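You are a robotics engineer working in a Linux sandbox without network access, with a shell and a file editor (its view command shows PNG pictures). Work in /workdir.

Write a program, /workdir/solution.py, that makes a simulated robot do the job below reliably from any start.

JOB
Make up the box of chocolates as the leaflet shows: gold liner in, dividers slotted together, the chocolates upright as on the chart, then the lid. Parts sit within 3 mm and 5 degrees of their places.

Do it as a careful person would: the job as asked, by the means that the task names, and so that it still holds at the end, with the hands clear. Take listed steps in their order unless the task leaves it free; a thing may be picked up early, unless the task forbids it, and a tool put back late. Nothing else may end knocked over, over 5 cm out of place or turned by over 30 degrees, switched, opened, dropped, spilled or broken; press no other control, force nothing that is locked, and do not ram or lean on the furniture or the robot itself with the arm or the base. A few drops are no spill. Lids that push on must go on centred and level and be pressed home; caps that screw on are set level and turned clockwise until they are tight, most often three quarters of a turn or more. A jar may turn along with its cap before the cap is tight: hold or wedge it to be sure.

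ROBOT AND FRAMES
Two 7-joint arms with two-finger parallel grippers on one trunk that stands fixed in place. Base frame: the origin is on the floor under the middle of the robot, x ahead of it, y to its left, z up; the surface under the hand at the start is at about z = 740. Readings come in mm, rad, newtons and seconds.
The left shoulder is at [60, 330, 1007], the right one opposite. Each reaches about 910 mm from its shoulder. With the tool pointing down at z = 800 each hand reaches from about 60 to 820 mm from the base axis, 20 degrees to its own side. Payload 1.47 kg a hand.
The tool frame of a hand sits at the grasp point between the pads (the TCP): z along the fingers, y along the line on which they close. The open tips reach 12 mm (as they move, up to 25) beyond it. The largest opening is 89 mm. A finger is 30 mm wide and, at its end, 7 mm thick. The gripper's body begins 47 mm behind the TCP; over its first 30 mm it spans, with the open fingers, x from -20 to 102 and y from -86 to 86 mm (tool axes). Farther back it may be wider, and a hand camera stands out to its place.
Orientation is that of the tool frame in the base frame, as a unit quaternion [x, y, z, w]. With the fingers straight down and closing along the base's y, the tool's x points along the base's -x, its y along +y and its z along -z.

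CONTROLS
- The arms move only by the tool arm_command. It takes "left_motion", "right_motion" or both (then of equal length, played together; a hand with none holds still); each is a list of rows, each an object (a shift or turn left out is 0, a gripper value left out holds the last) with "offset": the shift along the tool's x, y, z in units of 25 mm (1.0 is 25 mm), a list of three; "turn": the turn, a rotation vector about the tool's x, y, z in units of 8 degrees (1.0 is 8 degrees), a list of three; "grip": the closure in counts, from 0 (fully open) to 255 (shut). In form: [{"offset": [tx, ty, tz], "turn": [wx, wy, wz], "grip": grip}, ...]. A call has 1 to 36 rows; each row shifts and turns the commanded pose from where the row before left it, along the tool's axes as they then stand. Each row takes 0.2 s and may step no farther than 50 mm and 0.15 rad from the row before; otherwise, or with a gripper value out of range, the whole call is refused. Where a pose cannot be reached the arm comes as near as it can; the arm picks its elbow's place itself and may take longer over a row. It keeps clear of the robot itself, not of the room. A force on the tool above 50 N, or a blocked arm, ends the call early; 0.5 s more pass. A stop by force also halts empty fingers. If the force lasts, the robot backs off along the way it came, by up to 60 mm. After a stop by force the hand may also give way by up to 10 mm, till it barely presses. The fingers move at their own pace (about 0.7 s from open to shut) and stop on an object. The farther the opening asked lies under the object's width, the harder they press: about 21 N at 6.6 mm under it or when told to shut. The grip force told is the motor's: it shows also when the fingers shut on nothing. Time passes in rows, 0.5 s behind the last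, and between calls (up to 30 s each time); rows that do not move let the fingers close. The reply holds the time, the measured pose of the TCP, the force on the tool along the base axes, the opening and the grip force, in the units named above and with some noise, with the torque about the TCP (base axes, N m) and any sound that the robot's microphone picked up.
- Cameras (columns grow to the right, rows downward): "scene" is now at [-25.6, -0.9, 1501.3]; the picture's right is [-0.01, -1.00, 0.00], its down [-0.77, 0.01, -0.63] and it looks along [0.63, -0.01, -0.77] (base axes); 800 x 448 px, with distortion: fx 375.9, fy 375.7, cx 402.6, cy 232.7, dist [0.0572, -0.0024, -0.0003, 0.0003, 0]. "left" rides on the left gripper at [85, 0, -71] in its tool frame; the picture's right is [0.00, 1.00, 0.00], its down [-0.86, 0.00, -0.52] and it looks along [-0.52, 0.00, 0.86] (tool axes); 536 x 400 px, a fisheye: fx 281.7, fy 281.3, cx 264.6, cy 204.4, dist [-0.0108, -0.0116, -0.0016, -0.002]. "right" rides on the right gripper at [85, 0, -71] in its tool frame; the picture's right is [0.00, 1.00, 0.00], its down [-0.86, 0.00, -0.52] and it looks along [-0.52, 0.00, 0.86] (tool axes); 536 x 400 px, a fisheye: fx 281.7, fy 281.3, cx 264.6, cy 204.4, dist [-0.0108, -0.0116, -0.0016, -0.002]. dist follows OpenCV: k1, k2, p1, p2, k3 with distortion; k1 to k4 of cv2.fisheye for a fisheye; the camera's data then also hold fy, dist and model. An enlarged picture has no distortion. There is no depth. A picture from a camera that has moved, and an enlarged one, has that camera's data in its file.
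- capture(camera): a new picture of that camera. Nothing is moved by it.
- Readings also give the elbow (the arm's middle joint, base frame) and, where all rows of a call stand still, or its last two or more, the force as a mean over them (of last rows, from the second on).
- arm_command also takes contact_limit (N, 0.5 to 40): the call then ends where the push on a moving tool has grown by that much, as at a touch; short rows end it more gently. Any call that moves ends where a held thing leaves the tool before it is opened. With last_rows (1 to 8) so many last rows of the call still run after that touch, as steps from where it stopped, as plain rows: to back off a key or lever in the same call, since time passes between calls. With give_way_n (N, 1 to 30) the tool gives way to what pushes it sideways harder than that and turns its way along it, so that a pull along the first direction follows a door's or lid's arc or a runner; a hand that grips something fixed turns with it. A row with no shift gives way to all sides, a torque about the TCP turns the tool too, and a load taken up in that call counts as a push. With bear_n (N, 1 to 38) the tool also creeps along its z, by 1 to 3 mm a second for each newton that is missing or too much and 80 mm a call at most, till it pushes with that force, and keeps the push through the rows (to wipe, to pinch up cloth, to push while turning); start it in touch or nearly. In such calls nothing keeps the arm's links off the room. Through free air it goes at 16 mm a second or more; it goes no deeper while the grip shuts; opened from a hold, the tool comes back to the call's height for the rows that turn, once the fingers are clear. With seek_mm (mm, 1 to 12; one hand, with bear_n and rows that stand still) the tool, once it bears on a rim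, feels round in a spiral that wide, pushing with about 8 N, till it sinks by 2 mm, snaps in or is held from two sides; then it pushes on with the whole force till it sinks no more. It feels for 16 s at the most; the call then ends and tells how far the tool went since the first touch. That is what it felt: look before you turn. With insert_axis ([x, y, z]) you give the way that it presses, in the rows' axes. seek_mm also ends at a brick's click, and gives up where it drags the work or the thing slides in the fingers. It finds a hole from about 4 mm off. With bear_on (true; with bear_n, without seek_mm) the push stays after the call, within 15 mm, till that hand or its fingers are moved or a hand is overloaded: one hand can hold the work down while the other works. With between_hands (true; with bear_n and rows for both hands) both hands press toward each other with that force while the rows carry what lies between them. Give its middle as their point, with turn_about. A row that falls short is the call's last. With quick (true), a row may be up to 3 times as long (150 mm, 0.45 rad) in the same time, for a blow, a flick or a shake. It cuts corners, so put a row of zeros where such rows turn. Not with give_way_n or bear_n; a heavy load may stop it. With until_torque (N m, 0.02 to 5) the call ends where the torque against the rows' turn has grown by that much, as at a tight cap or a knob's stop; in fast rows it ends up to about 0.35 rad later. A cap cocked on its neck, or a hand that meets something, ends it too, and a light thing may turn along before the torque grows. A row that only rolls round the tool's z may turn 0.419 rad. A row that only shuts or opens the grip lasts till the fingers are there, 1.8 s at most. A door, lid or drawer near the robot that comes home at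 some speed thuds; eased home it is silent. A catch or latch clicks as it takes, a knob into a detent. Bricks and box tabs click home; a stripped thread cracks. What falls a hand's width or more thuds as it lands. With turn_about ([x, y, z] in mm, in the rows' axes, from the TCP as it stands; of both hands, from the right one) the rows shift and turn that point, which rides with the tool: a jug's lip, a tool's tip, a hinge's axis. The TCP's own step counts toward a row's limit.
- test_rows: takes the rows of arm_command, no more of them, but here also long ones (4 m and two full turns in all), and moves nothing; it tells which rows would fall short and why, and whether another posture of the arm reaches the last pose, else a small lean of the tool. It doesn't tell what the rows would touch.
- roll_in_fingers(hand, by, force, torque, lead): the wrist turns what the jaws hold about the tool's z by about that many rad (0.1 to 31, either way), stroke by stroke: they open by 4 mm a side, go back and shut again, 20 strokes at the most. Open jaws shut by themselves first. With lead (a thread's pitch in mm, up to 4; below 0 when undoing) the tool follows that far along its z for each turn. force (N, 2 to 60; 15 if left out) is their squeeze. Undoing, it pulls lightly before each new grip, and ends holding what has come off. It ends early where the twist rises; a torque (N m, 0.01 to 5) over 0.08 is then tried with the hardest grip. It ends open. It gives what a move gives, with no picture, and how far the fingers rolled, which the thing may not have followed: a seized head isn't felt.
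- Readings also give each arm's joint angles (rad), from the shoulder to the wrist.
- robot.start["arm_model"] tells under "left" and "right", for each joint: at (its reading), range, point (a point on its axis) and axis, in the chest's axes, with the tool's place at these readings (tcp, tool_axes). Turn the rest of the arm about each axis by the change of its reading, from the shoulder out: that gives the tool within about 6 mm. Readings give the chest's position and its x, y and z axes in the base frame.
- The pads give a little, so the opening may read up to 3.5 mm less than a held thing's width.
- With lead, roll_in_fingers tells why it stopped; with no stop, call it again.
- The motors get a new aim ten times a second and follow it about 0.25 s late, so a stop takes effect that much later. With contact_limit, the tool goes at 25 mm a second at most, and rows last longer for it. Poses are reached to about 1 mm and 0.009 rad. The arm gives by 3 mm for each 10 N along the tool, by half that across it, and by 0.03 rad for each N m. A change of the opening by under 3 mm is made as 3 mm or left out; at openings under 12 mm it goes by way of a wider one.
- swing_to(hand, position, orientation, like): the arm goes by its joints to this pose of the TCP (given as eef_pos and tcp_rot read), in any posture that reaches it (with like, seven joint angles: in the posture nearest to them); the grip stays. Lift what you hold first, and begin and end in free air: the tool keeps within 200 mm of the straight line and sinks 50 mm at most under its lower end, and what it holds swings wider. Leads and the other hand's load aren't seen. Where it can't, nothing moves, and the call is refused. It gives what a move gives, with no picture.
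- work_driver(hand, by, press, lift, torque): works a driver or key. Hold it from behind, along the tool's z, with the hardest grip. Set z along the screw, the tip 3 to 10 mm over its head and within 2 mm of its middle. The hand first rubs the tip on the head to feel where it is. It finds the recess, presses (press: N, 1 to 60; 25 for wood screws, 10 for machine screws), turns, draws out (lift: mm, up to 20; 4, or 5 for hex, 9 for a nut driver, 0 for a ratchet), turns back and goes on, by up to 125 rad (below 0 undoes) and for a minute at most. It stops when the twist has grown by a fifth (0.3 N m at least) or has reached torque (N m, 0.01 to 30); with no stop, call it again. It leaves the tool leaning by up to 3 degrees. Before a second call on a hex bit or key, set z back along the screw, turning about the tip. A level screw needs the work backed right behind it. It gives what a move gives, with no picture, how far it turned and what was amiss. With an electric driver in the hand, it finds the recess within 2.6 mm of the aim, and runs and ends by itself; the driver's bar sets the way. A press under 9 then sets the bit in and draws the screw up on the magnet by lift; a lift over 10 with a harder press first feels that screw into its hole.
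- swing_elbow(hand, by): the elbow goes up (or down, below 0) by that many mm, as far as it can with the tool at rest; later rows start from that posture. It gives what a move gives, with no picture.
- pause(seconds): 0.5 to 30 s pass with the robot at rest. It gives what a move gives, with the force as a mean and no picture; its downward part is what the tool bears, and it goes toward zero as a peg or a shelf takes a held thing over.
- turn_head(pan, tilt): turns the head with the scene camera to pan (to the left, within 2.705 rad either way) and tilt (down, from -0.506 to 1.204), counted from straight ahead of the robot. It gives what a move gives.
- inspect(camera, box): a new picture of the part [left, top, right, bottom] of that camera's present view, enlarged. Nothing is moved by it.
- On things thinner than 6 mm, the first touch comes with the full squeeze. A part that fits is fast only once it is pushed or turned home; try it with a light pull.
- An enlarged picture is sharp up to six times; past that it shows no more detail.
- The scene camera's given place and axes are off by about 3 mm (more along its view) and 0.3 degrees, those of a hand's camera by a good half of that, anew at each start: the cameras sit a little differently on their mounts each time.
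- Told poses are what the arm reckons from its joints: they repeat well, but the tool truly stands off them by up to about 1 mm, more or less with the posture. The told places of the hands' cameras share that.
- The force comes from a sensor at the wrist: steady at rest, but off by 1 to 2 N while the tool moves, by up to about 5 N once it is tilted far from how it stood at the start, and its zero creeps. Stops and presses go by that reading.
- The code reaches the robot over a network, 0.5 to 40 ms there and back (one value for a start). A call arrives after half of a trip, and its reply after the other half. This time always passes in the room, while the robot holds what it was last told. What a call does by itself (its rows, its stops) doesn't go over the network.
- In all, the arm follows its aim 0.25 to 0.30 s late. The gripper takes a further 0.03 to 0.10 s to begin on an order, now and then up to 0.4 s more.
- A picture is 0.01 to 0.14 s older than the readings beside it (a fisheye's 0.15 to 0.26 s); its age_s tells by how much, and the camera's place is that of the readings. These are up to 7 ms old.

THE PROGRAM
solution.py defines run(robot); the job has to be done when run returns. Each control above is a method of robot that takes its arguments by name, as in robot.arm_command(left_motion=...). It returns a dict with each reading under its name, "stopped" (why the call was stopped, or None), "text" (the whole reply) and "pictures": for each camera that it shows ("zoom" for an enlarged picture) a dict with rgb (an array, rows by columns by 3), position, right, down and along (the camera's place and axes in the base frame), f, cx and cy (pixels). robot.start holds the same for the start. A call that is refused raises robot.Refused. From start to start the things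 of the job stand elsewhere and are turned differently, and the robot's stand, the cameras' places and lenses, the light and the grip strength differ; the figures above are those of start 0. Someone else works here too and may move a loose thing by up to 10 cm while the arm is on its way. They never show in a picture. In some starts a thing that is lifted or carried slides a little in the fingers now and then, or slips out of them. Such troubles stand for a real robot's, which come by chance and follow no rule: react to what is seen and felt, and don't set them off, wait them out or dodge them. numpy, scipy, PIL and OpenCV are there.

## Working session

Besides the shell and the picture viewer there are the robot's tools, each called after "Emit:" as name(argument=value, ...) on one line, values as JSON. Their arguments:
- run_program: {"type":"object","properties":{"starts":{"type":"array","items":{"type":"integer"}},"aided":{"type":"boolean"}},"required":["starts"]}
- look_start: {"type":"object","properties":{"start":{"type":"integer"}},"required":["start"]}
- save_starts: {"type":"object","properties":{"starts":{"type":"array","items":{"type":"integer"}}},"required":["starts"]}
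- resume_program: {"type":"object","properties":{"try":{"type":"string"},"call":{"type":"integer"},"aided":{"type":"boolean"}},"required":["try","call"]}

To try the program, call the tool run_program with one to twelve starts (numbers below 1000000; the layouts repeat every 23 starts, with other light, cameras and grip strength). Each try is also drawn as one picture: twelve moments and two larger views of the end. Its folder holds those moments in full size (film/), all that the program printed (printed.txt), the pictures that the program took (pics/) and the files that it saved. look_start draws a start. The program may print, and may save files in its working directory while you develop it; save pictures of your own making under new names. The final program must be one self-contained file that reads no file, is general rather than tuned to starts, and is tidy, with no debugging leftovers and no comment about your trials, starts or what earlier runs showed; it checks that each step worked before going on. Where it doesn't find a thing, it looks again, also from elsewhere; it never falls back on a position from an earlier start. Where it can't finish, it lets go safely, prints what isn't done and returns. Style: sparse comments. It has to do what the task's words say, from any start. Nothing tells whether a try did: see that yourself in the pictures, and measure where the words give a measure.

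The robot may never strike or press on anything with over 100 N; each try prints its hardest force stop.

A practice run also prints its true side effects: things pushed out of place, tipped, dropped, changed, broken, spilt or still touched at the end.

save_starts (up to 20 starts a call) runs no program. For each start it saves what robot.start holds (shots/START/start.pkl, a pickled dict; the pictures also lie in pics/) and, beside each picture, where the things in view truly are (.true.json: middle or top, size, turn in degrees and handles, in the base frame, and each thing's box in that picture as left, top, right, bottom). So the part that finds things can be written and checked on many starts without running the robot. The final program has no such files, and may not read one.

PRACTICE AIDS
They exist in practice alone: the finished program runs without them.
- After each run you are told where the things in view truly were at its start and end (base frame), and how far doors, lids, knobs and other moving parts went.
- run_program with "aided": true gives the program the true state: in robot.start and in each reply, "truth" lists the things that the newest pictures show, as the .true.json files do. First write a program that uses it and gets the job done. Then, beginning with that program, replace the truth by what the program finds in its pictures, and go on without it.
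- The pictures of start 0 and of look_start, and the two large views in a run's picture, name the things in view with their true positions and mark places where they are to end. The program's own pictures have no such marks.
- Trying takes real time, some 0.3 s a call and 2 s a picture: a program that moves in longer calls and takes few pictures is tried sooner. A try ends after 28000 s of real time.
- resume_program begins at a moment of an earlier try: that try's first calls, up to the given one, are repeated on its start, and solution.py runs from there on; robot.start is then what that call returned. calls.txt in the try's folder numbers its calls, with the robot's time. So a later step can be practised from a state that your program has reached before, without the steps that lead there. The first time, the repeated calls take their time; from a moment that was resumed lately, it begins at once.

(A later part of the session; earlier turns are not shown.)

```bash
cd /workdir; cat src/f_job.py
```

```text
# ---------------------------------------------------------------- the job

CHART_ROWS = (('raspberry', 'white', 'green tea', 'dark'),
              ('gold foil', 'strawberry', 'strawberry', 'gold foil'),
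              ('dark', 'green tea', 'white', 'raspberry'))
PITCH, BOX_FLOOR, LINER_FLOOR, OFF_CENTRE = 42.0, 3.6, 2.1, 2.6
CELLS = [(kind, np.array([(column - 1.5) * PITCH, (1 - line) * PITCH, LINER_FLOOR + HEIGHT / 2]))
         for line, kinds in enumerate(CHART_ROWS) for column, kind in enumerate(kinds)]
DIVIDER_SEATS = ([pose([0, y, LINER_FLOOR]) for y in (-PITCH / 2, PITCH / 2)]
                 + [pose([x, 0, LINER_FLOOR], np.pi / 2 * Z) for x in (0, -PITCH, PITCH)])
APPROACH = [pose(step) for step in ([0, 0, -150], [-20, 0, -70], [0, 0, -45])]


class Job(Workplace):
    def __init__(self, robot):
        super().__init__(robot)
        self.stock_known, self.failed_at = True, []

    def easier(self, arm, T):
        """Of a pose for the load and the same half turned, the one that suits the arm."""
        def effort(T):
            tool = T @ inv(arm.hold)
            return 100 * (not arm.reaches(tool)) + abs(arm.split(tool)[6]) + arm.stretch(tool) / 200
        return min((T, T @ HALF_TURN), key=effort)

    def station_box(self):
        """Sets the box on even ground that both arms reach."""
        spots, far = self.free_spots((68 + 22, 89 + 22), self.box)
        if not len(spots):
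            return
        spot = spots[np.argmin(far + 2 * np.maximum(450 - spots[:, 0], 0))]
        arm = self.pick(self.box).arm
        goal = self.easier(arm, pose(spot, np.pi / 2 * Z))
        arm.go(shifted(arm.tool, 15 * Z))
        self.see_load(arm, arm.look(self.box.outline(10)))
        self.travel(arm, shifted(goal, 12 * Z) @ inv(arm.hold), 20.0)
        arm.feel(-Z, 16)
        self.let_go(arm)
        self.box.pose = pose([*self.box.place[:2], spot[2]], yaw_of(self.box.pose) * Z)

    def look_along(self, arm, over):
        """A divider's end is hard to tell from what lies behind it, so it is pictured before three backgrounds."""
        views, points = [], apply(inv(arm.tool), arm.load.outline(14))
        points[:, 0] = np.maximum(points[:, 0], 0)
        for T in (over @ pose(45 * X), over @ pose(-25 * X), over):
            if arm.reaches(T):
                before = arm.tool
                self.travel(arm, T)
                for view in views:
                    view.move(arm.tool @ inv(before))
                views += arm.look(apply(arm.tool, points))
        self.see_load(arm, views)
        self.see_base(arm.look(self.liner.outline(6)), 1.5)

    def look_past(self, arm, over):
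        """Liner and lid hide the base: they are held aside, turned as they will go on, to see both."""
        views, across = [], unit(over[:3, 1] * [1, 1, 0])
        bulge = (apply(over @ arm.hold, [0, 0, 0]) - over[:3, 3]) @ across
        for side in (-1, 1):
            T = shifted(over, 95 * side * across - 35 * unit(over[:3, 0] * [1, 1, 0]))
            T = lifted(T, T[2, 3] + 6 - room(self.heights(6), apply(T, arm.bulk())))
            if side * bulge > -10 and arm.stretch(T) < 640:
                self.travel(arm, T, 5.0)
                self.see_load(arm, arm.look(arm.load.outline(8)))
                views += arm.look(self.box.outline(12))
        self.see_base(views, 2.5)

    def lower(self, arm, seat, hover, near, level):
        """Brings the load over its seat on the base and feels its way down; tries again where it stands on a rim."""
        thing = arm.load
        seat = inv(self.base.pose) @ self.easier(arm, self.base.pose @ seat)

        def goal(rise, aside=(0, 0)):
            return self.base.pose @ pose([*aside, rise]) @ seat @ inv(arm.hold)

        for aside in 2 * max(near[:2]) * np.array([(0, 0), (0, 0), (1, 1), (-1, -1), (1, -1), (-1, 1)]):
            if thing in self.dividers:
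                self.look_along(arm, goal(hover + 30))
                arm.go(goal(hover + 4), goal(hover))
                self.see_base(arm.look(self.liner.outline(6)), 0.3)
            else:
                self.look_past(arm, goal(hover + 6))
                self.travel(arm, goal(hover), 0.0)
                self.see_load(arm, arm.look(thing.outline(8)))
            arm.trim(goal(hover, aside), near, level, 25)
            arm.feel(-self.base.pose[:3, 2], hover + 6, 2.0, 1.2)
            if thing is self.lid:
                arm.feel(-Z, max(apply(inv(self.base.pose @ seat), thing.place)[2], 1), 3.5, 1.0)
            self.note('lowered', (inv(self.base.pose @ seat) @ thing.pose))
            if apply(inv(self.base.pose @ seat), thing.place)[2] < 5:
                return self.base.pose @ seat
            arm.go(shifted(arm.tool, (goal(hover + 6) - arm.tool)[2, 3] * Z))
        raise Trouble(f"the {thing.name} doesn't go home")

    def confirm(self, arm, thing, seat):
        """Looks whether a part that has been let go sits in its place."""
        views = self.behold(arm, thing.outline(16), 110, yaw_of(arm.tool), 60 if thing in self.dividers else 30)
        thing.pose, quality = sure_fit(views, thing.shape, seat, [1, 1, 1.5, 0.015, 0.015, 0.01], self.covers(thing))
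        miss = (thing.outline() - apply(seat, thing.shape.corners)) @ self.base.pose[:3, :3]
        self.note('confirm', abs(miss).max(0), quality)
        if quality < 0.65 or abs(miss).max() > 3.5:
            raise Trouble(f"the {thing.name} doesn't sit right")
        self.packed.append(thing)

    def fit_liner(self):
        arm = self.pick(self.liner).arm
        seat = self.lower(arm, pose(BOX_FLOOR * Z), 14.0, [0.3, 0.3, 1.0], [0.007, 0.007, 0.003])
        self.let_go(arm)
        self.confirm(arm, self.liner, seat)
        self.liner.pose = pose([*self.liner.place[:2], seat[2, 3]], yaw_of(self.liner.pose) * Z) if self.is_level(self.box) else self.liner.pose

    def seek(self, divider):
        """Finds a divider that has strayed: where the table has changed since it stood in the rack, else on its way to the box."""
        before, gone = self.before
        last = self.lost_at if divider.pose is None else pose(divider.middle - 9 * Z, yaw_of(divider.pose) * Z)
        divider.pose, shape, found = None, divider.shape, (None, 0.75)
        self.racked = [other for other in self.racked if other is not divider]
        self.fixed = self.survey.clutter(self.things)
        places = [(score, pose(self.survey.seen_at(point, TABLE + 18), yaw * Z), 0.5)
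                  for point, yaw, score in self.survey.changes(before, gone, (gone.place + self.box.place) / 2)]
        places += [(0.7, last, 0.5), (0.5, gone.pose, 0.5)]
        places += [(0, shifted(gone.pose, share * (self.box.place - gone.place)), np.pi / 2) for share in (0.25, 0.6, 1)]
        taken = [other.pose for other in self.dividers if other is not divider]
        for _, T, sweep in sorted(places, key=lambda place: -place[0]):
            for far, spare in ((160, 60), (110, 25)):
                near = Thing(shape, T)
                views = self.look_twice(near.outline(spare), far, yaw_of(T), 60)
                T, quality = find_strip(views, shape, near.pose, sweep, self.covers(near), taken)
                self.note('seek', near.place, np.degrees(yaw_of(near.pose)), '->', *(() if T is None else (apply(T, 9 * Z), np.degrees([yaw_of(T), angle(T[:3, 2], Z)]))), quality)
                if quality < 0.6 or room(self.heights(4), apply(T, skin(shape.blocks, 4.0))) > 5:
                    break
            else:
                found = max(found, (T, quality, views), key=lambda result: result[1])
            if found[1] > 0.82:
                break
        if found[0] is None:
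            raise Trouble(f"the {divider.name} doesn't show")
        if self.lid.pose is not None:
            T, quality = fit(found[2], LID, self.lid.pose, [2, 2, 0.5, 0.003, 0.003, 0.015], self.covers(self.lid))
            self.lid.pose = T if quality > 0.75 else self.lid.pose
        divider.pose = found[0]
        self.fixed = self.survey.clutter(self.things)

    def drag(self, divider):
        """Where the fingers have no room beside a lying divider, they press on it and slide it; returns whether they did."""
        bare, tight, wide = (self.heights(margin, [divider]) for margin in (0, 2, 2 if self.mishaps < 5 else 6))
        along, middle = unit(divider.pose[:3, 0] * [1, 1, 0]), divider.middle
        body = apply(divider.pose, skin(divider.shape.blocks, 4.0))
        spots = middle + np.outer([0, -25, 25, -50, 50], divider.pose[:3, 0])
        shifts = [a * along + b * np.cross(Z, along) for a in (0, -30, 30, -60, 60) for b in (0, -8, 8, -16, 16, -30, 30)]
        arm, least = self.nearest(middle), min(room(bare, body), 0) - 1.5
        for shift in sorted(shifts, key=np.linalg.norm):
            grasps = strip_grasps(Thing(divider.shape, shifted(divider.pose, shift)))
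            if min(room(bare, body + shift * share) for share in (0.5, 1)) < least or not any(
                    grasp.cost < (11 if shift.any() else 16) and arm.reaches(grasp.tool) and grasp.has_room(wide) for grasp in grasps):
                continue
            if not shift.any():
                return False
            shift = shift + 4 * unit(shift)
            for T in [pinch(spot + 2 * unit(shift), side * along, 0, 0, -1) for spot in spots for side in (-1, 1)]:
                if arm.reaches(T) and min(room(tight, apply(T, hand_points(0)) + shift * share) for share in (0, 1)) > 0:
                    self.note('drag', shift)
                    arm.grip(0)
                    self.travel(arm, shifted(T, 14 * Z), 5.0)
                    arm.feel(-Z, 19)
                    arm.play([row()] * 3 + [row(shift @ arm.tool[:3, :3] / 16)] * 16 + [row()], bear_n=4)
                    arm.go(shifted(arm.tool, 30 * Z))
                    return True
        return False

    def meeting(self, giver, taker):
        """Where the hands can lean toward each other to pass a divider on: the giver's pose and the taker's grasp."""
        held, heights, options = inv(giver.hold), self.heights(12), []
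        hand = spatial.KDTree(apply(held, hand_points(round(giver.opening) + 7)))
        roll = np.arctan2(held[1, 2], -held[2, 2]) / 2
        spots, far = self.free_spots((20, 20), giver.load)
        frames = [pose(spot, yaw * Z) @ pose(turn=turn * X)
                  for spot in spots[np.argsort(far + 2 * np.maximum(450 - spots[:, 0], 0))[:600:100]]
                  for yaw in np.add.outer([0, np.pi], [-0.5, 0, 0.5]).ravel() for turn in (-roll, np.pi - roll)]
        for grasp in face_grasps(np.eye(4)):
            clear = min(hand.query(apply(grasp.tool @ step, hand_points(20)))[0].min() for step in APPROACH + [np.eye(4)])
            for T in frames if clear > 6 else ():
                tools = {giver: T @ held, taker: T @ grasp.tool}
                rise = 25 - min(room(heights, apply(tool, arm.bulk())) for arm, tool in tools.items())
                tools = {arm: shifted(tool, rise * Z) for arm, tool in tools.items()}
                if all(arm.reaches(tool) and arm.sign * tool[1, 2] < -0.3 and tool[2, 2] < 0.3 for arm, tool in tools.items()):
                    twist = max(abs(arm.split(tool)[6]) for arm, tool in tools.items())
                    options.append((grasp.cost + max(15 - clear, 0) / 3 + rise / 30 + 2 * twist, len(options), tools, grasp))
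        self.park(taker)
        for _, _, tools, grasp in sorted(options)[8 * giver.grasp.tries:][:40]:
            first, *rest = [tools[taker] @ step for step in APPROACH]
            if giver.can_go(*self.route(giver, tools[giver])) and taker.can_go(*self.route(taker, first), *rest, tools[taker]):
                return tools[giver], grasp
        return None, None

    def hand_over(self, giver):
        """The other hand takes a divider by its top edge; returns that arm, or None where it can't."""
        divider, taker = giver.load, self.other(giver)
        with contextlib.suppress(Trouble):
            self.see_load(giver, giver.look(divider.outline(8)))
        tool, grasp = self.meeting(giver, taker)
        if grasp is None:
            return None
        self.travel(giver, tool)
        taker.grip(20)
        taker.go(*self.route(taker, divider.pose @ grasp.tool @ APPROACH[0]))
        try:
            views = []
            for step in APPROACH[1:]:
                taker.go(divider.pose @ grasp.tool @ step)
                views += taker.look(divider.outline(8))
            hand = [(gripper(giver.opening), giver.tool, 1.0)]
            T, quality = sure_fit(views, divider.shape, divider.pose, [1.5, 1, 1, 0.05, 0.015, 0.015], hand)
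            self.note('hand over', inv(divider.pose) @ T, quality, giver.split(giver.tool)[3:], taker.split(taker.tool)[3:])
            if quality < 0.6:
                raise Trouble(f"the {divider.name} doesn't show to the other hand")
            divider.pose, grasp.tool, grasp.arm = T, T @ grasp.tool, taker
            taker.go(grasp.tool @ pose(-15 * Z))
            taker.trim(grasp.tool @ pose(-15 * Z), 0.5)
            taker.feel(taker.tool[:3, 2], 15, 3.0)
            self.close_on(taker, divider, grasp)
            giver.load = None
        finally:
            idle = taker if giver.load else giver
            idle.grip(max(idle.opening + 7, 20))
            idle.go(idle.tool @ pose(-120 * Z))
        return taker

    def take_divider(self, divider):
        """Returns the arm that holds the divider upright by its top edge."""
        if self.before is None:
            self.before = Survey(self.overview()), Thing(divider.shape, divider.pose)
        elif divider in self.racked and self.mishaps < 3:
            self.find_rack()
        elif not self.holder(divider):
            self.seek(divider)
            if abs(divider.pose[2, 2]) < 0.4 and self.drag(divider):
                raise Trouble(f'there was no room to take the {divider.name}')
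        grasp = self.pick(divider)
        arm = None if grasp.askew else grasp.arm if grasp.turn is None else self.hand_over(grasp.arm)
        if arm is None:
            self.lay_down(grasp.arm)
            raise Trouble(f'the {divider.name} was askew in the fingers')
        return arm

    def fit_divider(self, divider, seat):
        arm = self.take_divider(divider)
        across = abs((self.base.pose @ seat)[:3, 1])
        near, level = (0.45 - 0.3 * across, 0.0015) if divider.shape is LONG else (0.3 + 0.2 * across, 0.005)
        seat = self.lower(arm, seat, 21.5, [*near[:2], 1.0], [0.007, 0.007, level])
        self.let_go(arm)
        self.confirm(arm, divider, seat)
        divider.pose, self.before = seat, None

    def cell(self, index):
        return apply(self.liner.pose, CELLS[index][1])

    def free_cells(self, sweet, arm):
        others = [other.place for other in self.sweets if other is not sweet]
        return [index for index, (kind, _) in enumerate(CELLS)
                if kind == sweet.kind and index not in self.filled and arm.stretch(tool_down(self.cell(index) + 45 * Z, 0)) < 632
                and all(np.linalg.norm((place - self.cell(index))[:2]) > 30 for place in others)]

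    def delivers(self, arm, thing):
        return thing.shape is not SWEET or bool(self.free_cells(thing, arm))

    def pack_chocolate(self, sweet):
        grasp = self.pick(sweet)
        arm, upright = grasp.arm, sweet.tilt < 0.8
        free = self.free_cells(sweet, arm)
        if grasp.turn is not None or not free:
            self.set_aside(arm, grasp.turn or 0.0)
            if upright and not any(self.delivers(arm, sweet) for arm in self.arms):
                raise Trouble('there is no cell for a chocolate')
            return
        index = min(free, key=lambda i: np.linalg.norm(self.cell(i) - sweet.place))
        yaw = arm.outward(self.cell(index)) + np.clip(arm.split(arm.tool)[6], -1.6, 1.6)

        def goal(rise):
            T = tool_down([0, 0, 0], yaw)
            T[:2, 3] = (self.cell(index) - apply(T @ arm.hold, [0, 0, 0]))[:2]
            T[2, 3] = apply(self.liner.pose, CELLS[index][1] * [1, 1, 0] + LINER.hi[2] * Z)[2] + tip_reach(arm.opening) + rise
            return T

        self.travel(arm, goal(24))
        self.see_base(arm.look(self.liner.outline(6)), 1.0)
        self.see_load(arm, arm.look(sweet.outline(14)))
        arm.go(goal(14))
        arm.trim(goal(14), [0.4, 0.4, 1.0], 0.009)
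        if arm.feel(-Z, arm.tool[2, 3] - goal(1.2)[2, 3], 2.5) and arm.tool[2, 3] > goal(3.5)[2, 3]:
            raise Trouble('the chocolate met something in the box')
        self.note('release', inv(self.liner.pose @ pose(CELLS[index][1])) @ sweet.pose)
        self.let_go(arm)
        self.sweets.remove(sweet)
        sweet.pose = pose(self.cell(index))
        found = fit_chocolate(arm.look(sweet.outline(16)), sweet.place, [2.5, 2.5, 0.05], Z, 0.01)
        self.note('landed', inv(sweet.pose) @ found.pose, found.kind, found.quality)
        if found.quality < 2.2 or np.linalg.norm(found.place - sweet.place) > OFF_CENTRE:
            raise Trouble("a chocolate doesn't sit right in its cell")
        self.filled[index] = sweet

    def lift_out(self, sweet, index):
        """Takes a chocolate out of a cell, which leaves the fingers barely room; a try that fails centres it."""
        arm = self.nearest(sweet.place)
        square = round((arm.outward(sweet.place) - yaw_of(self.liner.pose)) / (np.pi / 2))

        def goal(rise, turn):
            return tool_down(self.cell(index) + (tip_reach(26) + rise) * Z, yaw_of(self.liner.pose) + turn * np.pi / 2)

        for turn in square + np.array([0, 1, 0, -1]):
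            arm.grip(24)
            self.travel(arm, goal(40, turn), 5.0)
            self.see_base(arm.look(self.liner.outline(6)), 1.5)
            arm.go(goal(16, turn))
            arm.trim(goal(16, turn), [0.3, 0.3, 1.0])
            for _ in range(3):
                arm.feel(-Z, arm.tool[2, 3] - goal(1, turn)[2, 3], 4.0, 1.0)
            if arm.tool[2, 3] < goal(5, turn)[2, 3]:
                arm.grip(27.5)
                arm.feel(-Z, arm.tool[2, 3] - goal(-2, turn)[2, 3], 10.0, 1.0)
            arm.grip(17.5)
            hold = inv(arm.tool) @ sweet.pose
            arm.play([row(-3 * Z)] * 9 + [row()])
            self.note('lift out', hold[:3, 3], arm.opening, arm.squeeze)
            if arm.opening > 19.5:
                hold[1, 3] = 0
                arm.load, arm.hold, arm.width = sweet, hold, arm.opening
                arm.grasp = Grasp(arm.tool, 24, arm.opening, 17.5, 0, turn=0.0)
                arm.grasp.arm = arm
                return
        raise Trouble("a chocolate doesn't come out of its cell")

    def cell_of(self, sweet, within):
        return next((i for i in range(len(CELLS)) if (abs(sweet.place - self.cell(i)) < [within, within, 6]).all()), None)

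    def take_stock(self):
        """Looks into every cell and, if a chocolate is missing, on and round the box. What lies wrong counts as loose."""
        yaw = yaw_of(self.box.pose) % np.pi - np.pi / 2
        views = self.look_twice(self.box.outline(12), 150, yaw, 40)
        self.see_base(views, 2.5)
        eye, reach, fits = np.mean([view.place for view in views], 0), np.ptp(self.box.outline(), axis=0)[:2] / 2, []
        for index in range(len(CELLS)):
            fits += [fit_chocolate(views, self.cell(index), [3, 3, 0.05], Z, 0.01), fit_chocolate(views, self.cell(index), [3, 3, 1.5])]
            fits[-2].quality += 0.5
        found = distinct(fits, 2.0, eye)
        self.sweets = [sweet for sweet in self.sweets if self.holder(sweet) or not self.over_box(sweet)]
        if len(found) + sum(self.doubt(sweet) < 2 for sweet in self.sweets) < len(CELLS) or self.mishaps > 2:
            views = self.look_twice(self.box.outline(50), 190, yaw, 50)
            found = distinct(found + self.scan(views, self.box.middle, reach + 35), 2.0, eye)
        known, self.filled, self.stock_known = self.filled, {}, True
        for sweet in found:
            index = self.cell_of(sweet, OFF_CENTRE + 1)
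            self.note('stock', index, sweet.kind, sweet.place if index is None else sweet.place - self.cell(index), np.degrees(sweet.tilt), sweet.quality)
            if (index is not None and (sweet.kind == CELLS[index][0] or sweet.kind is None and index in known)
                    and sweet.tilt < 0.1 and np.linalg.norm(sweet.place - self.cell(index)) < OFF_CENTRE):
                self.filled[index] = sweet
            else:
                self.add(sweet)

    def add(self, sweet):
        self.sweets = [other for other in self.sweets if np.linalg.norm(other.place - sweet.place) > 19] + [sweet]

    def doubt(self, sweet):
        return sum(np.linalg.norm(sweet.place - place) < 20 for place in self.failed_at) + 2 * (sweet.quality < SURE)

    def search(self):
        """Goes over the table with the hands' cameras, the likely places first, till chocolates show."""
        grid = [np.array([x, y, TABLE]) for x in (370, 550, 730, 880) for y in (-500, -250, 0, 250, 500)]
        grid.sort(key=lambda place: np.linalg.norm(place - self.lost_at[:3, 3]))
        reach = np.array([90, 125, 0])
        for place in [sweet.place for sweet in self.sweets] + [self.lost_at[:3, 3]] + grid:
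            place = np.array([*place[:2], TABLE + 10])
            with contextlib.suppress(Trouble):
                views = self.look_twice(corners(place - 1.2 * reach, place + 1.2 * reach), 190, 0.0, 40)
                found = [sweet for sweet in self.scan(views, place, reach) if not self.over_box(sweet)]
                for sweet in found:
                    self.add(sweet)
                if found:
                    return found
        if not self.sweets:
            raise Trouble("the next chocolate doesn't show")
        return self.sweets

    def over_box(self, sweet):
        return (abs(apply(inv(self.box.pose), sweet.place)) < BOX.hi)[:2].all()

    def set_aside(self, arm, turn):
        """Puts a chocolate down on even ground that both arms reach, turned by so much about the fingers' axis."""
        sweet = arm.load
        spots, far = self.free_spots((34, 34), sweet)
        cost = np.linalg.norm(spots - sweet.place, axis=1) + 20 * np.maximum(far - 660, 0)
        pitch = np.arctan2(arm.grasp.tool[2, 0], -arm.grasp.tool[2, 2]) + turn
        heights, wide = self.heights(2), self.heights(10)
        for spot in spots[np.argsort(cost)[:2000:8]]:
            for twist in (0, 0.8, -0.8, 1.6, -1.6):
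                T = tool_down(spot, arm.outward(spot) + twist) @ pose(turn=pitch * Y)
                T = shifted(T, (spot - apply(T @ arm.hold, [0, 0, 0])) * [1, 1, 0])
                T = shifted(T, (1.5 - room(heights, apply(T, arm.bulk()))) * Z)
                low = apply(T @ arm.hold, [0, 0, 0])[2] - spot[2] < 21
                if low and arm.reaches(T) and room(wide, apply(T, arm.bulk())) > 0.5:
                    self.travel(arm, shifted(T, 14 * Z))
                    arm.feel(-Z, 14)
                    self.let_go(arm)
                    axis = sweet.pose[:3, 2] if sweet.tilt > 0.8 else Z
                    sweet.pose = Chocolate([*sweet.place[:2], spot[2] + HEIGHT / 2], axis).pose
                    return
        raise Trouble('there is no room to set a chocolate down')

    def fit_lid(self):
        arm = self.pick(self.lid).arm
        seat = self.lower(arm, pose((13 - BOX_FLOOR) * Z), 17.0, [0.3, 0.3, 1.0], [0.007, 0.007, 0.003])
        for force in (4, 8):
            arm.feel(-Z, 5, force, 1.0)
            self.note('pressed', inv(seat) @ self.lid.pose, arm.force)
        self.let_go(arm)
        self.confirm(arm, self.lid, seat)

    def note(self, *a):
        pass

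    def next_chocolate(self):
        if self.mishaps or not self.stock_known:
            self.take_stock()
        if len(self.filled) == len(CELLS):
            return
        likely = [sweet for sweet in self.sweets if self.over_box(sweet) or self.doubt(sweet) < 2]
        sweet = min([arm.load for arm in self.arms if arm.load] or likely or self.search(),
                    key=lambda sweet: np.linalg.norm(sweet.place - self.box.place) + 100 * self.doubt(sweet))
        self.failed_at.append(sweet.place)
        if self.over_box(sweet) and not self.holder(sweet):
            self.stock_known = False
            if self.cell_of(sweet, 14) is not None:
                self.lift_out(sweet, self.cell_of(sweet, 14))
        self.pack_chocolate(sweet)
        self.failed_at.pop()

    def pack_chocolates(self):
        for _ in range(60):
            self.attempt(self.next_chocolate)
            if len(self.filled) == len(CELLS):
                self.attempt(self.take_stock)
                if len(self.filled) == len(CELLS):
                    return
        raise Trouble("the chocolates don't come right")

    def attempt(self, step, *arguments):
        """Runs a step; after a mishap it looks at the table again and starts the step anew."""
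        for count in range(14):
            self.mishaps = count
            try:
                if count:
                    self.recover()
                return step(*arguments)
            except (Trouble, self.robot.Refused) as trouble:
                self.note('TROUBLE', trouble)
                reason = str(trouble)
        raise Trouble(reason)

    def put_down(self, arm):
        """Sets down whatever the hand still holds, and takes the hand clear."""
        if arm.holds():
            with contextlib.suppress(Trouble):
                self.lay_down(arm)
        if arm.holds():
            arm.feel(-Z, arm.tool[2, 3] - TABLE)
            self.let_go(arm)
        arm.load = None
        self.park(arm)

    def work(self):
        steps = [('finding the parts', self.attempt, self.begin), ('setting the box ready', self.attempt, self.station_box),
                 ('the liner', self.attempt, self.fit_liner),
                 *[('a ' + divider.name, self.attempt, self.fit_divider, divider, seat) for divider, seat in zip(self.dividers, DIVIDER_SEATS)],
                 ('the chocolates', self.pack_chocolates), ('the lid', self.attempt, self.fit_lid)]
        try:
            while steps:
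                steps[0][1](*steps[0][2:])
                steps.pop(0)
            print('The box is made up.')
        except Trouble as trouble:
            print(f'Not done, as {trouble}:', ', '.join(step[0] for step in steps))
        for arm in sorted(self.arms, key=lambda arm: arm.load is None):
            with contextlib.suppress(Trouble, self.robot.Refused):
                self.put_down(arm)


def run(robot):
    Job(robot).work()
```

```bash
cd /workdir; cat src/e_place.py
```

```text
# ---------------------------------------------------------------- finding, fetching and carrying things

def lifted(T, level):
    return shifted(T, max(level - T[2, 3], 0) * Z)


def alike(T, other):
    """Of a pose and the same half turned, the one that is turned more like the other."""
    return min((T, T @ HALF_TURN), key=lambda T: gap(T, other)[1])


class Workplace:
    """Keeps track of what lies where, and moves the arms among it."""

    def __init__(self, robot):
        self.robot = robot
        self.arms = [Arm(robot, side) for side in HANDS]
        self.box, self.liner = Thing(BOX, None, 'box'), Thing(LINER, None, 'liner')
        self.lid, self.rack = Thing(LID, None, 'lid'), Thing(RACK, None, 'rack')
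        self.dividers = [Thing(shape, None, name + ' divider') for shape, name in 2 * [(LONG, 'long')] + 3 * [(SHORT, 'short')]]
        self.sweets, self.packed, self.racked, self.filled = [], [], list(self.dividers), {}
        self.head, self.head_fix, self.before = None, np.eye(4), None
        self.mishaps, self.lost_at = 0, pose([550, 0, TABLE])
        self.survey, self.board, self.fixed = None, None, np.full(MAP.shape[:2], TABLE + 100)

    @property
    def things(self):
        parts = [self.box, self.liner, self.lid, self.rack, *self.dividers, *self.sweets, *self.filled.values()]
        return [thing for thing in parts if thing.pose is not None]

    @property
    def base(self):
        """The part that the next one goes into."""
        return self.liner if self.liner in self.packed else self.box

    def move_base(self, T):
        change = T @ inv(self.base.pose)
        for thing in [self.box, *self.packed, *self.filled.values()]:
            thing.pose = change @ thing.pose

    def heights(self, margin, without=()):
        tops = [thing.top() for thing in self.things if not self.holder(thing) and thing not in without]
        return ndimage.maximum_filter(np.maximum.reduce([self.fixed] + tops), 2 * round(margin / CELL) + 1)

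    def travel(self, arm, goal, clear=12.0):
        """Up as far as is needed, across and down; the other arm makes way."""
        if gap(goal, arm.home)[0] > 1:
            self.park(self.other(arm))
        if not arm.load:
            arm.raise_elbow(140)
        arm.go(*self.route(arm, goal, clear))

    def route(self, arm, goal, clear=12.0):
        heights, points = self.heights(12), arm.bulk()
        level = min(arm.tool[2, 3], goal[2, 3])
        while True:
            start, end = lifted(arm.tool, level), lifted(goal, level)
            lack = clear - min(room(heights, apply(T, points)) for T in [start] + arm.path(start, end, arm.wrist, 12))
            if lack <= 0 or level > 1080:
                return start, end, goal
            level += lack + 1

    def park(self, arm):
        arm.unwind()
        if gap(arm.tool, arm.home)[0] > 10:
            self.travel(arm, arm.home, 30.0)
            arm.raise_elbow(100)

    def behold(self, arm, points, far, yaw=None, aside=0.0, earlier=()):
        """Pictures of these points from about that far beyond the TCP, that far to its side and well apart from earlier ones."""
        arm.unwind()
        middle, heights = (points.min(0) + points.max(0)) / 2, self.heights(12)
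        yaw = arm.outward(middle) if yaw is None else yaw
        ways = [(pitch, turn) for pitch in np.arange(0, 1.1, 0.15) for turn in np.arange(-np.pi, np.pi, np.pi / 8)]
        for pitch, turn in sorted(ways, key=lambda way: 4 * way[0] + abs(way[1])):
            for side in (1, -1):
                T = tool_down(middle, yaw + turn) @ pose(turn=pitch * Y) @ pose([0.32 * far - 62 - aside / 3, side * aside, -far])
                apart = all(abs((view.place - apply(T, arm.mount[:3, 3])) @ heading(yaw + np.pi / 2)) > aside for view in earlier)
                if apart and arm.reaches(T) and room(heights, apply(T, arm.bulk())) > 12:
                    self.travel(arm, T)
                    return arm.look(points)
        raise Trouble('there is no place to look from')

    def other(self, arm):
        return self.arms[arm is self.arms[0]]

    def nearest(self, point):
        return min(self.arms, key=lambda arm: np.linalg.norm(arm.shoulder - point) + 100 * (arm.load is not None))

    def look_twice(self, points, far, yaw=None, aside=50):
        arm = self.nearest(points.mean(0))
        views = self.behold(arm, points, far, yaw, aside)
        return views + self.behold(arm, points, far, yaw, aside, views)

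    def head_look(self, points):
        uv = lens(self.head, apply(inv(self.head_fix @ camera_pose(self.head)), points))
        last = np.array(self.head['rgb'].shape[1::-1]) - 1
        box = np.concatenate([np.clip(uv.min(0), 0, last - 10), np.clip(uv.max(0), 10, last)])
        picture = self.robot.inspect(camera='scene', box=box.astype(int).tolist())['pictures']['zoom']
        return View(picture, self.head_fix @ camera_pose(picture))

    def overview(self):
        for arm in self.arms:
            self.park(arm)
        return [self.head_look(corners((x0, y0, TABLE), (x1, y1, TABLE + 30)))
                for x0, x1 in ((270, 640), (600, 1040)) for y0, y1 in ((170, 590), (-190, 230), (-550, -130))]

    def begin(self):
        """Brings the three cameras into agreement, by the fingers and by two corners of the board."""
        for arm in self.arms:
            arm.calibrate()
        self.robot.turn_head(pan=0.03 + 0.08 * np.sin(2 * self.mishaps), tilt=0.9)
        self.head = self.robot.capture(camera='scene')['pictures']['scene']
        views = self.overview()
        rough = Survey(views).find_board()
        board = pose([*rough[:2, 3], TABLE], yaw_of(rough) * Z)
        close = [view for arm in self.arms for view in self.behold(
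            arm, apply(board, corners((-200, 300 * arm.sign, 0), (-40, 460 * arm.sign, 8))), 170)]
        exact, quality = fit(close, BOARD, board, [5, 5, 0.3, 0.001, 0.001, 0.008])
        self.board = exact if quality > 0.5 else board
        self.head_fix = self.board @ inv(rough)
        for view in views:
            view.move(self.head_fix)
        self.look_round(views)

    def look_round(self, views=None):
        """Finds all the parts anew."""
        survey = self.survey = Survey(views or self.overview())
        survey.furnish(self.board)
        for thing in (self.lid, self.liner):
            if thing not in self.packed and not self.holder(thing):
                thing.pose = survey.find(thing.shape, over=[self.base] * (self.base.pose is not None))
        if self.lid not in self.packed and not self.holder(self.box):
            T = survey.find(self.base.shape, beside=[self.lid] * (self.lid.pose is not None))
            if T is not None and self.base.pose is None:
                self.box.pose = T
            elif T is not None:
                T = alike(T, self.base.pose) @ pose((self.base.pose - self.box.pose)[2, 3] * Z)
                if abs(apply(T, self.base.shape.corners) - self.base.outline())[:, :2].max() > 10:
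                    self.move_base(T)
        if self.rack.pose is None:
            self.find_rack()
        self.sweets = [sweet for sweet in self.sweets if self.holder(sweet)]
        self.sweets += survey.find_chocolates(self.things, 12 - len(self.filled) - len(self.sweets))
        self.fixed = survey.clutter(self.things)

    def find_rack(self):
        pink = [divider for divider in self.racked if divider.shape is SHORT]
        T = self.survey.find_rack(len(pink), self.packed)
        if self.rack.pose is None and T is None:
            self.look_elsewhere(self.rack)
        elif self.rack.pose is None:
            self.rack.pose = T
        elif T is not None:
            T = alike(T, self.rack.pose) @ pose(15 * (3 - len(pink)) * Y)
            self.rack.pose = T if max(np.divide(gap(T, self.rack.pose), (10, 0.1))) > 1 else self.rack.pose
        for divider, slot in zip(self.dividers, (3, 2, 1, 0, -1)):
            if divider in self.racked:
                divider.pose = self.rack.pose @ pose(30 * slot * Y)

    def look_elsewhere(self, thing):
        """Looks with the hands, from high over each half of the table, for a part that the head doesn't see."""
        for arm in self.arms:
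            for ahead in (-120, 40):
                middle = apply(self.board, [ahead, 220 * arm.sign, 0])
                survey = Survey(self.behold(arm, corners(middle - 300 * (X + Y), middle + 300 * (X + Y)), 330))
                survey.ground = self.survey.ground
                thing.pose = survey.find_rack() if thing is self.rack else survey.find(thing.shape)
                if thing.pose is not None:
                    return
        raise Trouble(f"the {thing.name} doesn't show")

    def scan(self, views, middle, reach):
        """The chocolates that a hand's pictures show within reach (x, y) of a point."""
        heights, eye, fits = self.heights(6, self.sweets), np.mean([view.place for view in views], 0), []
        for x in np.arange(-reach[0], reach[0] + 1, 15):
            for y in np.arange(-reach[1], reach[1] + 1, 15):
                point = middle + [x, y, 0]
                point[2] = min(heights[cells(point)], TABLE + 36) + HEIGHT / 2
                fits.append(fit_chocolate(views, point, [4, 4, 4], count=80))
        fits = [fit_chocolate(views, sweet.place, [2, 2, 3]) for sweet in distinct(fits, 1.2, eye)]
        return distinct([sweet for sweet in fits if sweet.place[2] > self.survey.ground[cells(sweet.place)] + 6.5], 2.6, eye)

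    def holder(self, thing):
        return next((arm for arm in self.arms if arm.load is thing), None)

    def recover(self):
        """Draws the hands back, with what they still hold, and looks at the table again."""
        for arm in self.arms:
            arm.play([row(), row()], watch=False)
            if arm.load and not arm.holds():
                self.lost_at = pose([*arm.load.middle[:2], TABLE + 9], yaw_of(arm.load.pose) * Z)
                arm.load.pose, arm.load = None, None
            if not arm.load:
                arm.grip(max(arm.opening + 3, 13))
            arm.unwind()
            arm.go(lifted(arm.tool, min(arm.tool[2, 3] + 50, 850)))
        if self.board is not None:
            self.look_round()

    def covers(self, thing):
        """The things near one that may hide some of it."""
        return [(other.shape, other.pose, 0.3) for other in self.things
                if other is not thing and not self.holder(other) and np.linalg.norm(other.place - thing.place) < 170]

    def ground_under(self, thing):
        return self.survey.ground[cells(apply(thing.pose, skin([(thing.shape.lo - 3, thing.shape.hi + 3)], 5.0)))]

    def is_level(self, thing):
        """Whether a thing rests on even ground."""
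        ground = self.ground_under(thing)
        return np.ptp(ground) < 1 and thing.place[2] + thing.shape.lo[2] < ground.max() + 6

    def locate(self, thing, views, unsure):
        """Fits a loose thing to a hand's pictures, starting within about `unsure` mm of it."""
        level = self.is_level(thing)
        if thing.shape is SWEET:
            found = fit_chocolate(views, thing.place, [unsure, unsure, 0.7 if level else 3.0])
            if found.quality < 2.6:
                found = max([found] + self.scan(views, thing.place, (15, 15)), key=lambda sweet: sweet.quality)
            if found.quality < 2.0:
                raise Trouble('a chocolate is not where it was')
            thing.pose, thing.kind, thing.quality = found.pose, found.kind, found.quality
            lowest = self.ground_under(thing).min() + HEIGHT / 2
            sunk = views[-1].at_height(views[-1].project(thing.place), lowest)
            if thing.tilt < 0.8 and self.is_level(thing):
                thing.pose = fit_chocolate(views, sunk, [1, 1, 0.05], Z, 0.01).pose
            elif thing.place[2] < lowest:
                thing.pose = fit_chocolate(views, sunk, [1, 1, 0.05], thing.pose[:3, 2], 0.1).pose
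            return
        if thing in self.dividers:
            spread = [1.5 * unsure, unsure, 0.3, 0.02, 0.003, 0.006 * unsure]
        else:
            spread = [unsure, unsure] + ([1.0, 0.003, 0.003] if level else [1.5, 0.02, 0.02]) + [0.01 * unsure]
        T, quality = sure_fit(views, thing.shape, thing.pose, spread, self.covers(thing), pose(thing.place, yaw_of(thing.pose) * Z))
        if quality < 0.8 and thing not in self.dividers:
            askew = sure_fit(views, thing.shape, thing.pose, [3, 3, 3, 0.04, 0.04, 0.03], self.covers(thing))
            T, quality = max((T, quality), askew, key=lambda result: result[1])
        if quality < 0.65:
            raise Trouble(f'the {thing.name} is not where it was')
        if thing in self.racked:
            change = turned(pose((T - thing.pose)[:3, 3] * [1, 1, 0]), yaw_of(T @ inv(thing.pose)) * Z, T[:3, 3])
            for other in [self.rack, *self.racked]:
                other.pose = change @ other.pose
        thing.pose = T

    def whim(self, grasp):
        """After repeated mishaps other grasps get their turn."""
        return np.clip(self.mishaps - 1, 0, 3) * np.sin(2.4 * self.mishaps + 2 * yaw_of(grasp.tool) + grasp.tool[:2, 3].sum() / 30)

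    def delivers(self, arm, thing):
        """Whether this arm could bring a thing to its place."""
        return True

    def choose(self, thing):
        """The best grasp that an arm reaches with room to spare."""
        if thing.shape is SWEET:
            grasps = sweet_grasps(thing, self.is_level(thing) and thing.tilt < 0.1)
        else:
            grasps = {BOX: wall_grasps, LINER: wall_grasps, LID: bow_grasps}.get(thing.shape, strip_grasps)(thing)
        options, able = [], [arm for arm in self.arms if self.delivers(arm, thing)]
        for grasp in grasps:
            for arm in able if grasp.turn is None else self.arms:
                stretch = max(arm.stretch(grasp.tool), arm.stretch(shifted(grasp.tool, 45 * Z)))
                if stretch < (632 if grasp.turn is None else 643) and arm.reaches(grasp.tool, 643):
                    cost = grasp.cost + 0.3 * abs(arm.split(grasp.tool)[6]) + stretch / 400
                    cost += max(stretch - 610, 0) / 40 + max(stretch - 630, 0) / 4
                    cost += self.whim(grasp) - 0.4 * (gap(arm.tool, grasp.tool)[0] < 200)
                    options.append((cost, len(options), arm, grasp))
        tight, wide = self.heights(2, [thing]), self.heights(8, [thing])
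        best = (np.inf, None, None)
        for cost, _, arm, grasp in sorted(options):
            if cost > best[0]:
                break
            cost += 1.5 * (not grasp.has_room(wide))
            if cost < best[0] and grasp.has_room(tight):
                best = (cost, arm, grasp)
        if best[1] is None:
            raise Trouble(f'no hand can take the {thing.name}')
        best[2].arm = best[1]
        return best[2]

    def pick(self, thing):
        """Looks at a thing, takes it and lifts it; returns the grasp."""
        arm = self.holder(thing)
        if arm:
            arm.grasp.tries += 1
            if arm.grasp.tries < 3:
                return arm.grasp
            self.lay_down(arm)
            raise Trouble(f'the {thing.name} sat badly in the fingers')
        if thing.pose is None:
            self.look_elsewhere(thing)
        arm, yaw = self.nearest(thing.place), None
        with contextlib.suppress(Trouble):
            grasp = self.choose(thing)
            arm, yaw = grasp.arm, yaw_of(grasp.tool)
        far, aside = (75, 60) if thing.shape is SWEET or thing in self.dividers else (120, 0)
        views = self.behold(arm, thing.outline(24), far, yaw, aside)
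        self.locate(thing, views, 3.0)
        grasp = self.choose(thing)
        for _ in range(4):
            arm, above = grasp.arm, shifted(grasp.tool, 45 * Z)
            arm.grip(grasp.opening)
            self.travel(arm, above)
            latest = arm.look(thing.outline(16 if thing.shape is SWEET else 6))
            before = thing.pose
            self.locate(thing, latest, 1.5)
            views = latest + views * bool(np.linalg.norm(thing.place - before[:3, 3]) < 7)
            if thing.shape is SWEET and len(views) > len(latest):
                self.locate(thing, views, 1.0)
            grasp = self.choose(thing)
            distance, turn = gap(shifted(grasp.tool, 45 * Z), above)
            if grasp.arm is arm and distance < 8 and turn < 0.3:
                break
        arm = grasp.arm
        arm.grip(grasp.opening)
        self.travel(arm, shifted(grasp.tool, 25 * Z), 0.0)
        arm.trim(shifted(grasp.tool, 25 * Z), 0.7)
        arm.feel(-Z, arm.tool[2, 3] - grasp.tool[2, 3] + 2 * grasp.sink, 2.5 if grasp.sink else 5.0)
        if arm.tool[2, 3] - grasp.tool[2, 3] > 2.5:
            raise Trouble(f'the fingers met something at the {thing.name}')
        if grasp.sink:
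            arm.grip(grasp.width - 2.5)
        self.close_on(arm, thing, grasp)
        arm.go(shifted(arm.tool, 20 * Z))
        return grasp

    def close_on(self, arm, thing, grasp):
        self.racked = [divider for divider in self.racked if divider is not thing]
        arm.grip(grasp.asked)
        least = 1.0 if thing in self.dividers else max(0.5 * grasp.width, grasp.asked + 1)
        if not least < arm.opening < 1.1 * grasp.width + 1.5 + grasp.sink:
            raise Trouble(f'the {thing.name} is not in the fingers')
        miss = inv(arm.tool) @ grasp.tool
        arm.hold = pose(miss[:3, 3] * [1, 0, 1], rotvec(miss) * Y) @ inv(grasp.tool) @ thing.pose
        arm.load, arm.grasp, arm.width = thing, grasp, arm.opening
        if thing in self.dividers:
            # The pads roll a divider till its faces or its edges lie flat on them.
            roll = (np.arctan2(arm.hold[1, 2], arm.hold[1, 1]) + np.pi / 2 * (arm.opening < 10)) % np.pi - np.pi / 2
            arm.hold = arm.hold @ turned(np.eye(4), roll * X, 9 * Z)
            grasp.askew = abs(roll) > 1.0 or 5 < arm.opening < 16

    def let_go(self, arm, opening=13):
        arm.load = None
        arm.grip(max(arm.opening + 7, opening))
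        arm.go(shifted(arm.tool, 40 * Z))

    def lay_down(self, arm):
        """Sets what the hand holds on even, empty ground."""
        thing, heights = arm.load, self.heights(8)
        spots, far = self.free_spots(thing.shape.hi[1::-1] + [30, 15], thing)
        along = arm.hold[:3, abs(arm.hold[0, :2]).argmax()]
        level = tool_down([0, 0, 0], 0) @ pose(turn=np.arctan(along[2] / along[0]) * Y)
        for spot in spots[np.argsort(far + 2 * np.maximum(400 - spots[:, 0], 0))[::10]]:
            for yaw in (-np.pi / 2, np.pi / 2):
                T = pose(turn=(yaw - yaw_of(level @ arm.hold)) * Z) @ level
                T = shifted(T, spot - apply(T @ arm.hold, thing.shape.corners.mean(0)))
                rise = 12 - room(heights, apply(T, arm.bulk()))
                if rise < 40 and arm.reaches(shifted(T, rise * Z)):
                    self.travel(arm, shifted(T, rise * Z))
                    arm.feel(-Z, 22)
                    return self.let_go(arm)
        raise Trouble(f'there is no room to lay the {thing.name} down')

    def see_load(self, arm, views):
        """Finds how the load sits in the fingers; it may have slid."""
        thing = arm.load
        for view in views:
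            view.screens = view.screens[:1]
        if thing.shape is SWEET:
            found = fit_chocolate(views, thing.place, [0.15, 0.15, 1.5], thing.pose[:3, 2], 0.03)
            T = found.pose if found.quality > 1.5 else thing.pose
        else:
            spread = [1.5, 0.4, 1.0, 0.04, 0.02, 0.008]
            if thing in self.dividers:
                spread = [3.0, 0.15, 1.0, 0.002, 0.005, 0.002] if arm.opening < 6 else [1.5, 0.2, 0.7, 0.04, 0.02, 0.002]
            T, quality = sure_fit(views, thing.shape, thing.pose, spread, (), arm.tool @ pose(20 * Z))
            if quality < 0.45:
                raise Trouble(f"the {thing.name} doesn't show in the fingers")
        thing.pose, arm.hold = T, inv(arm.tool) @ T

    def see_base(self, views, unsure=1.0):
        base = self.base
        tilt = [min(unsure, 1.0), 0.002, 0.002] if self.is_level(self.box) else [1.0, 0.01, 0.01]
        T, quality = sure_fit(views, base.shape, base.pose, [unsure, unsure, *tilt, 0.01 * unsure], self.covers(base))
        if quality < 0.65:
            raise Trouble('the box is not where it was')
        self.move_base(T)

    def free_spots(self, size, without):
        """Points of the map with even, empty ground that far round them (x, y)."""
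        heights, window = self.heights(0, [without]), (np.array(size) // CELL * 2 + 1).astype(int)
        even = ndimage.maximum_filter(heights, window) - ndimage.minimum_filter(self.survey.ground, window) < 0.5
        spots = np.dstack([MAP[..., :2], self.survey.ground])[::3, ::3][even[::3, ::3]]
        return spots, np.max([np.linalg.norm((spots - arm.shoulder)[:, :2], axis=1) for arm in self.arms], 0)
```

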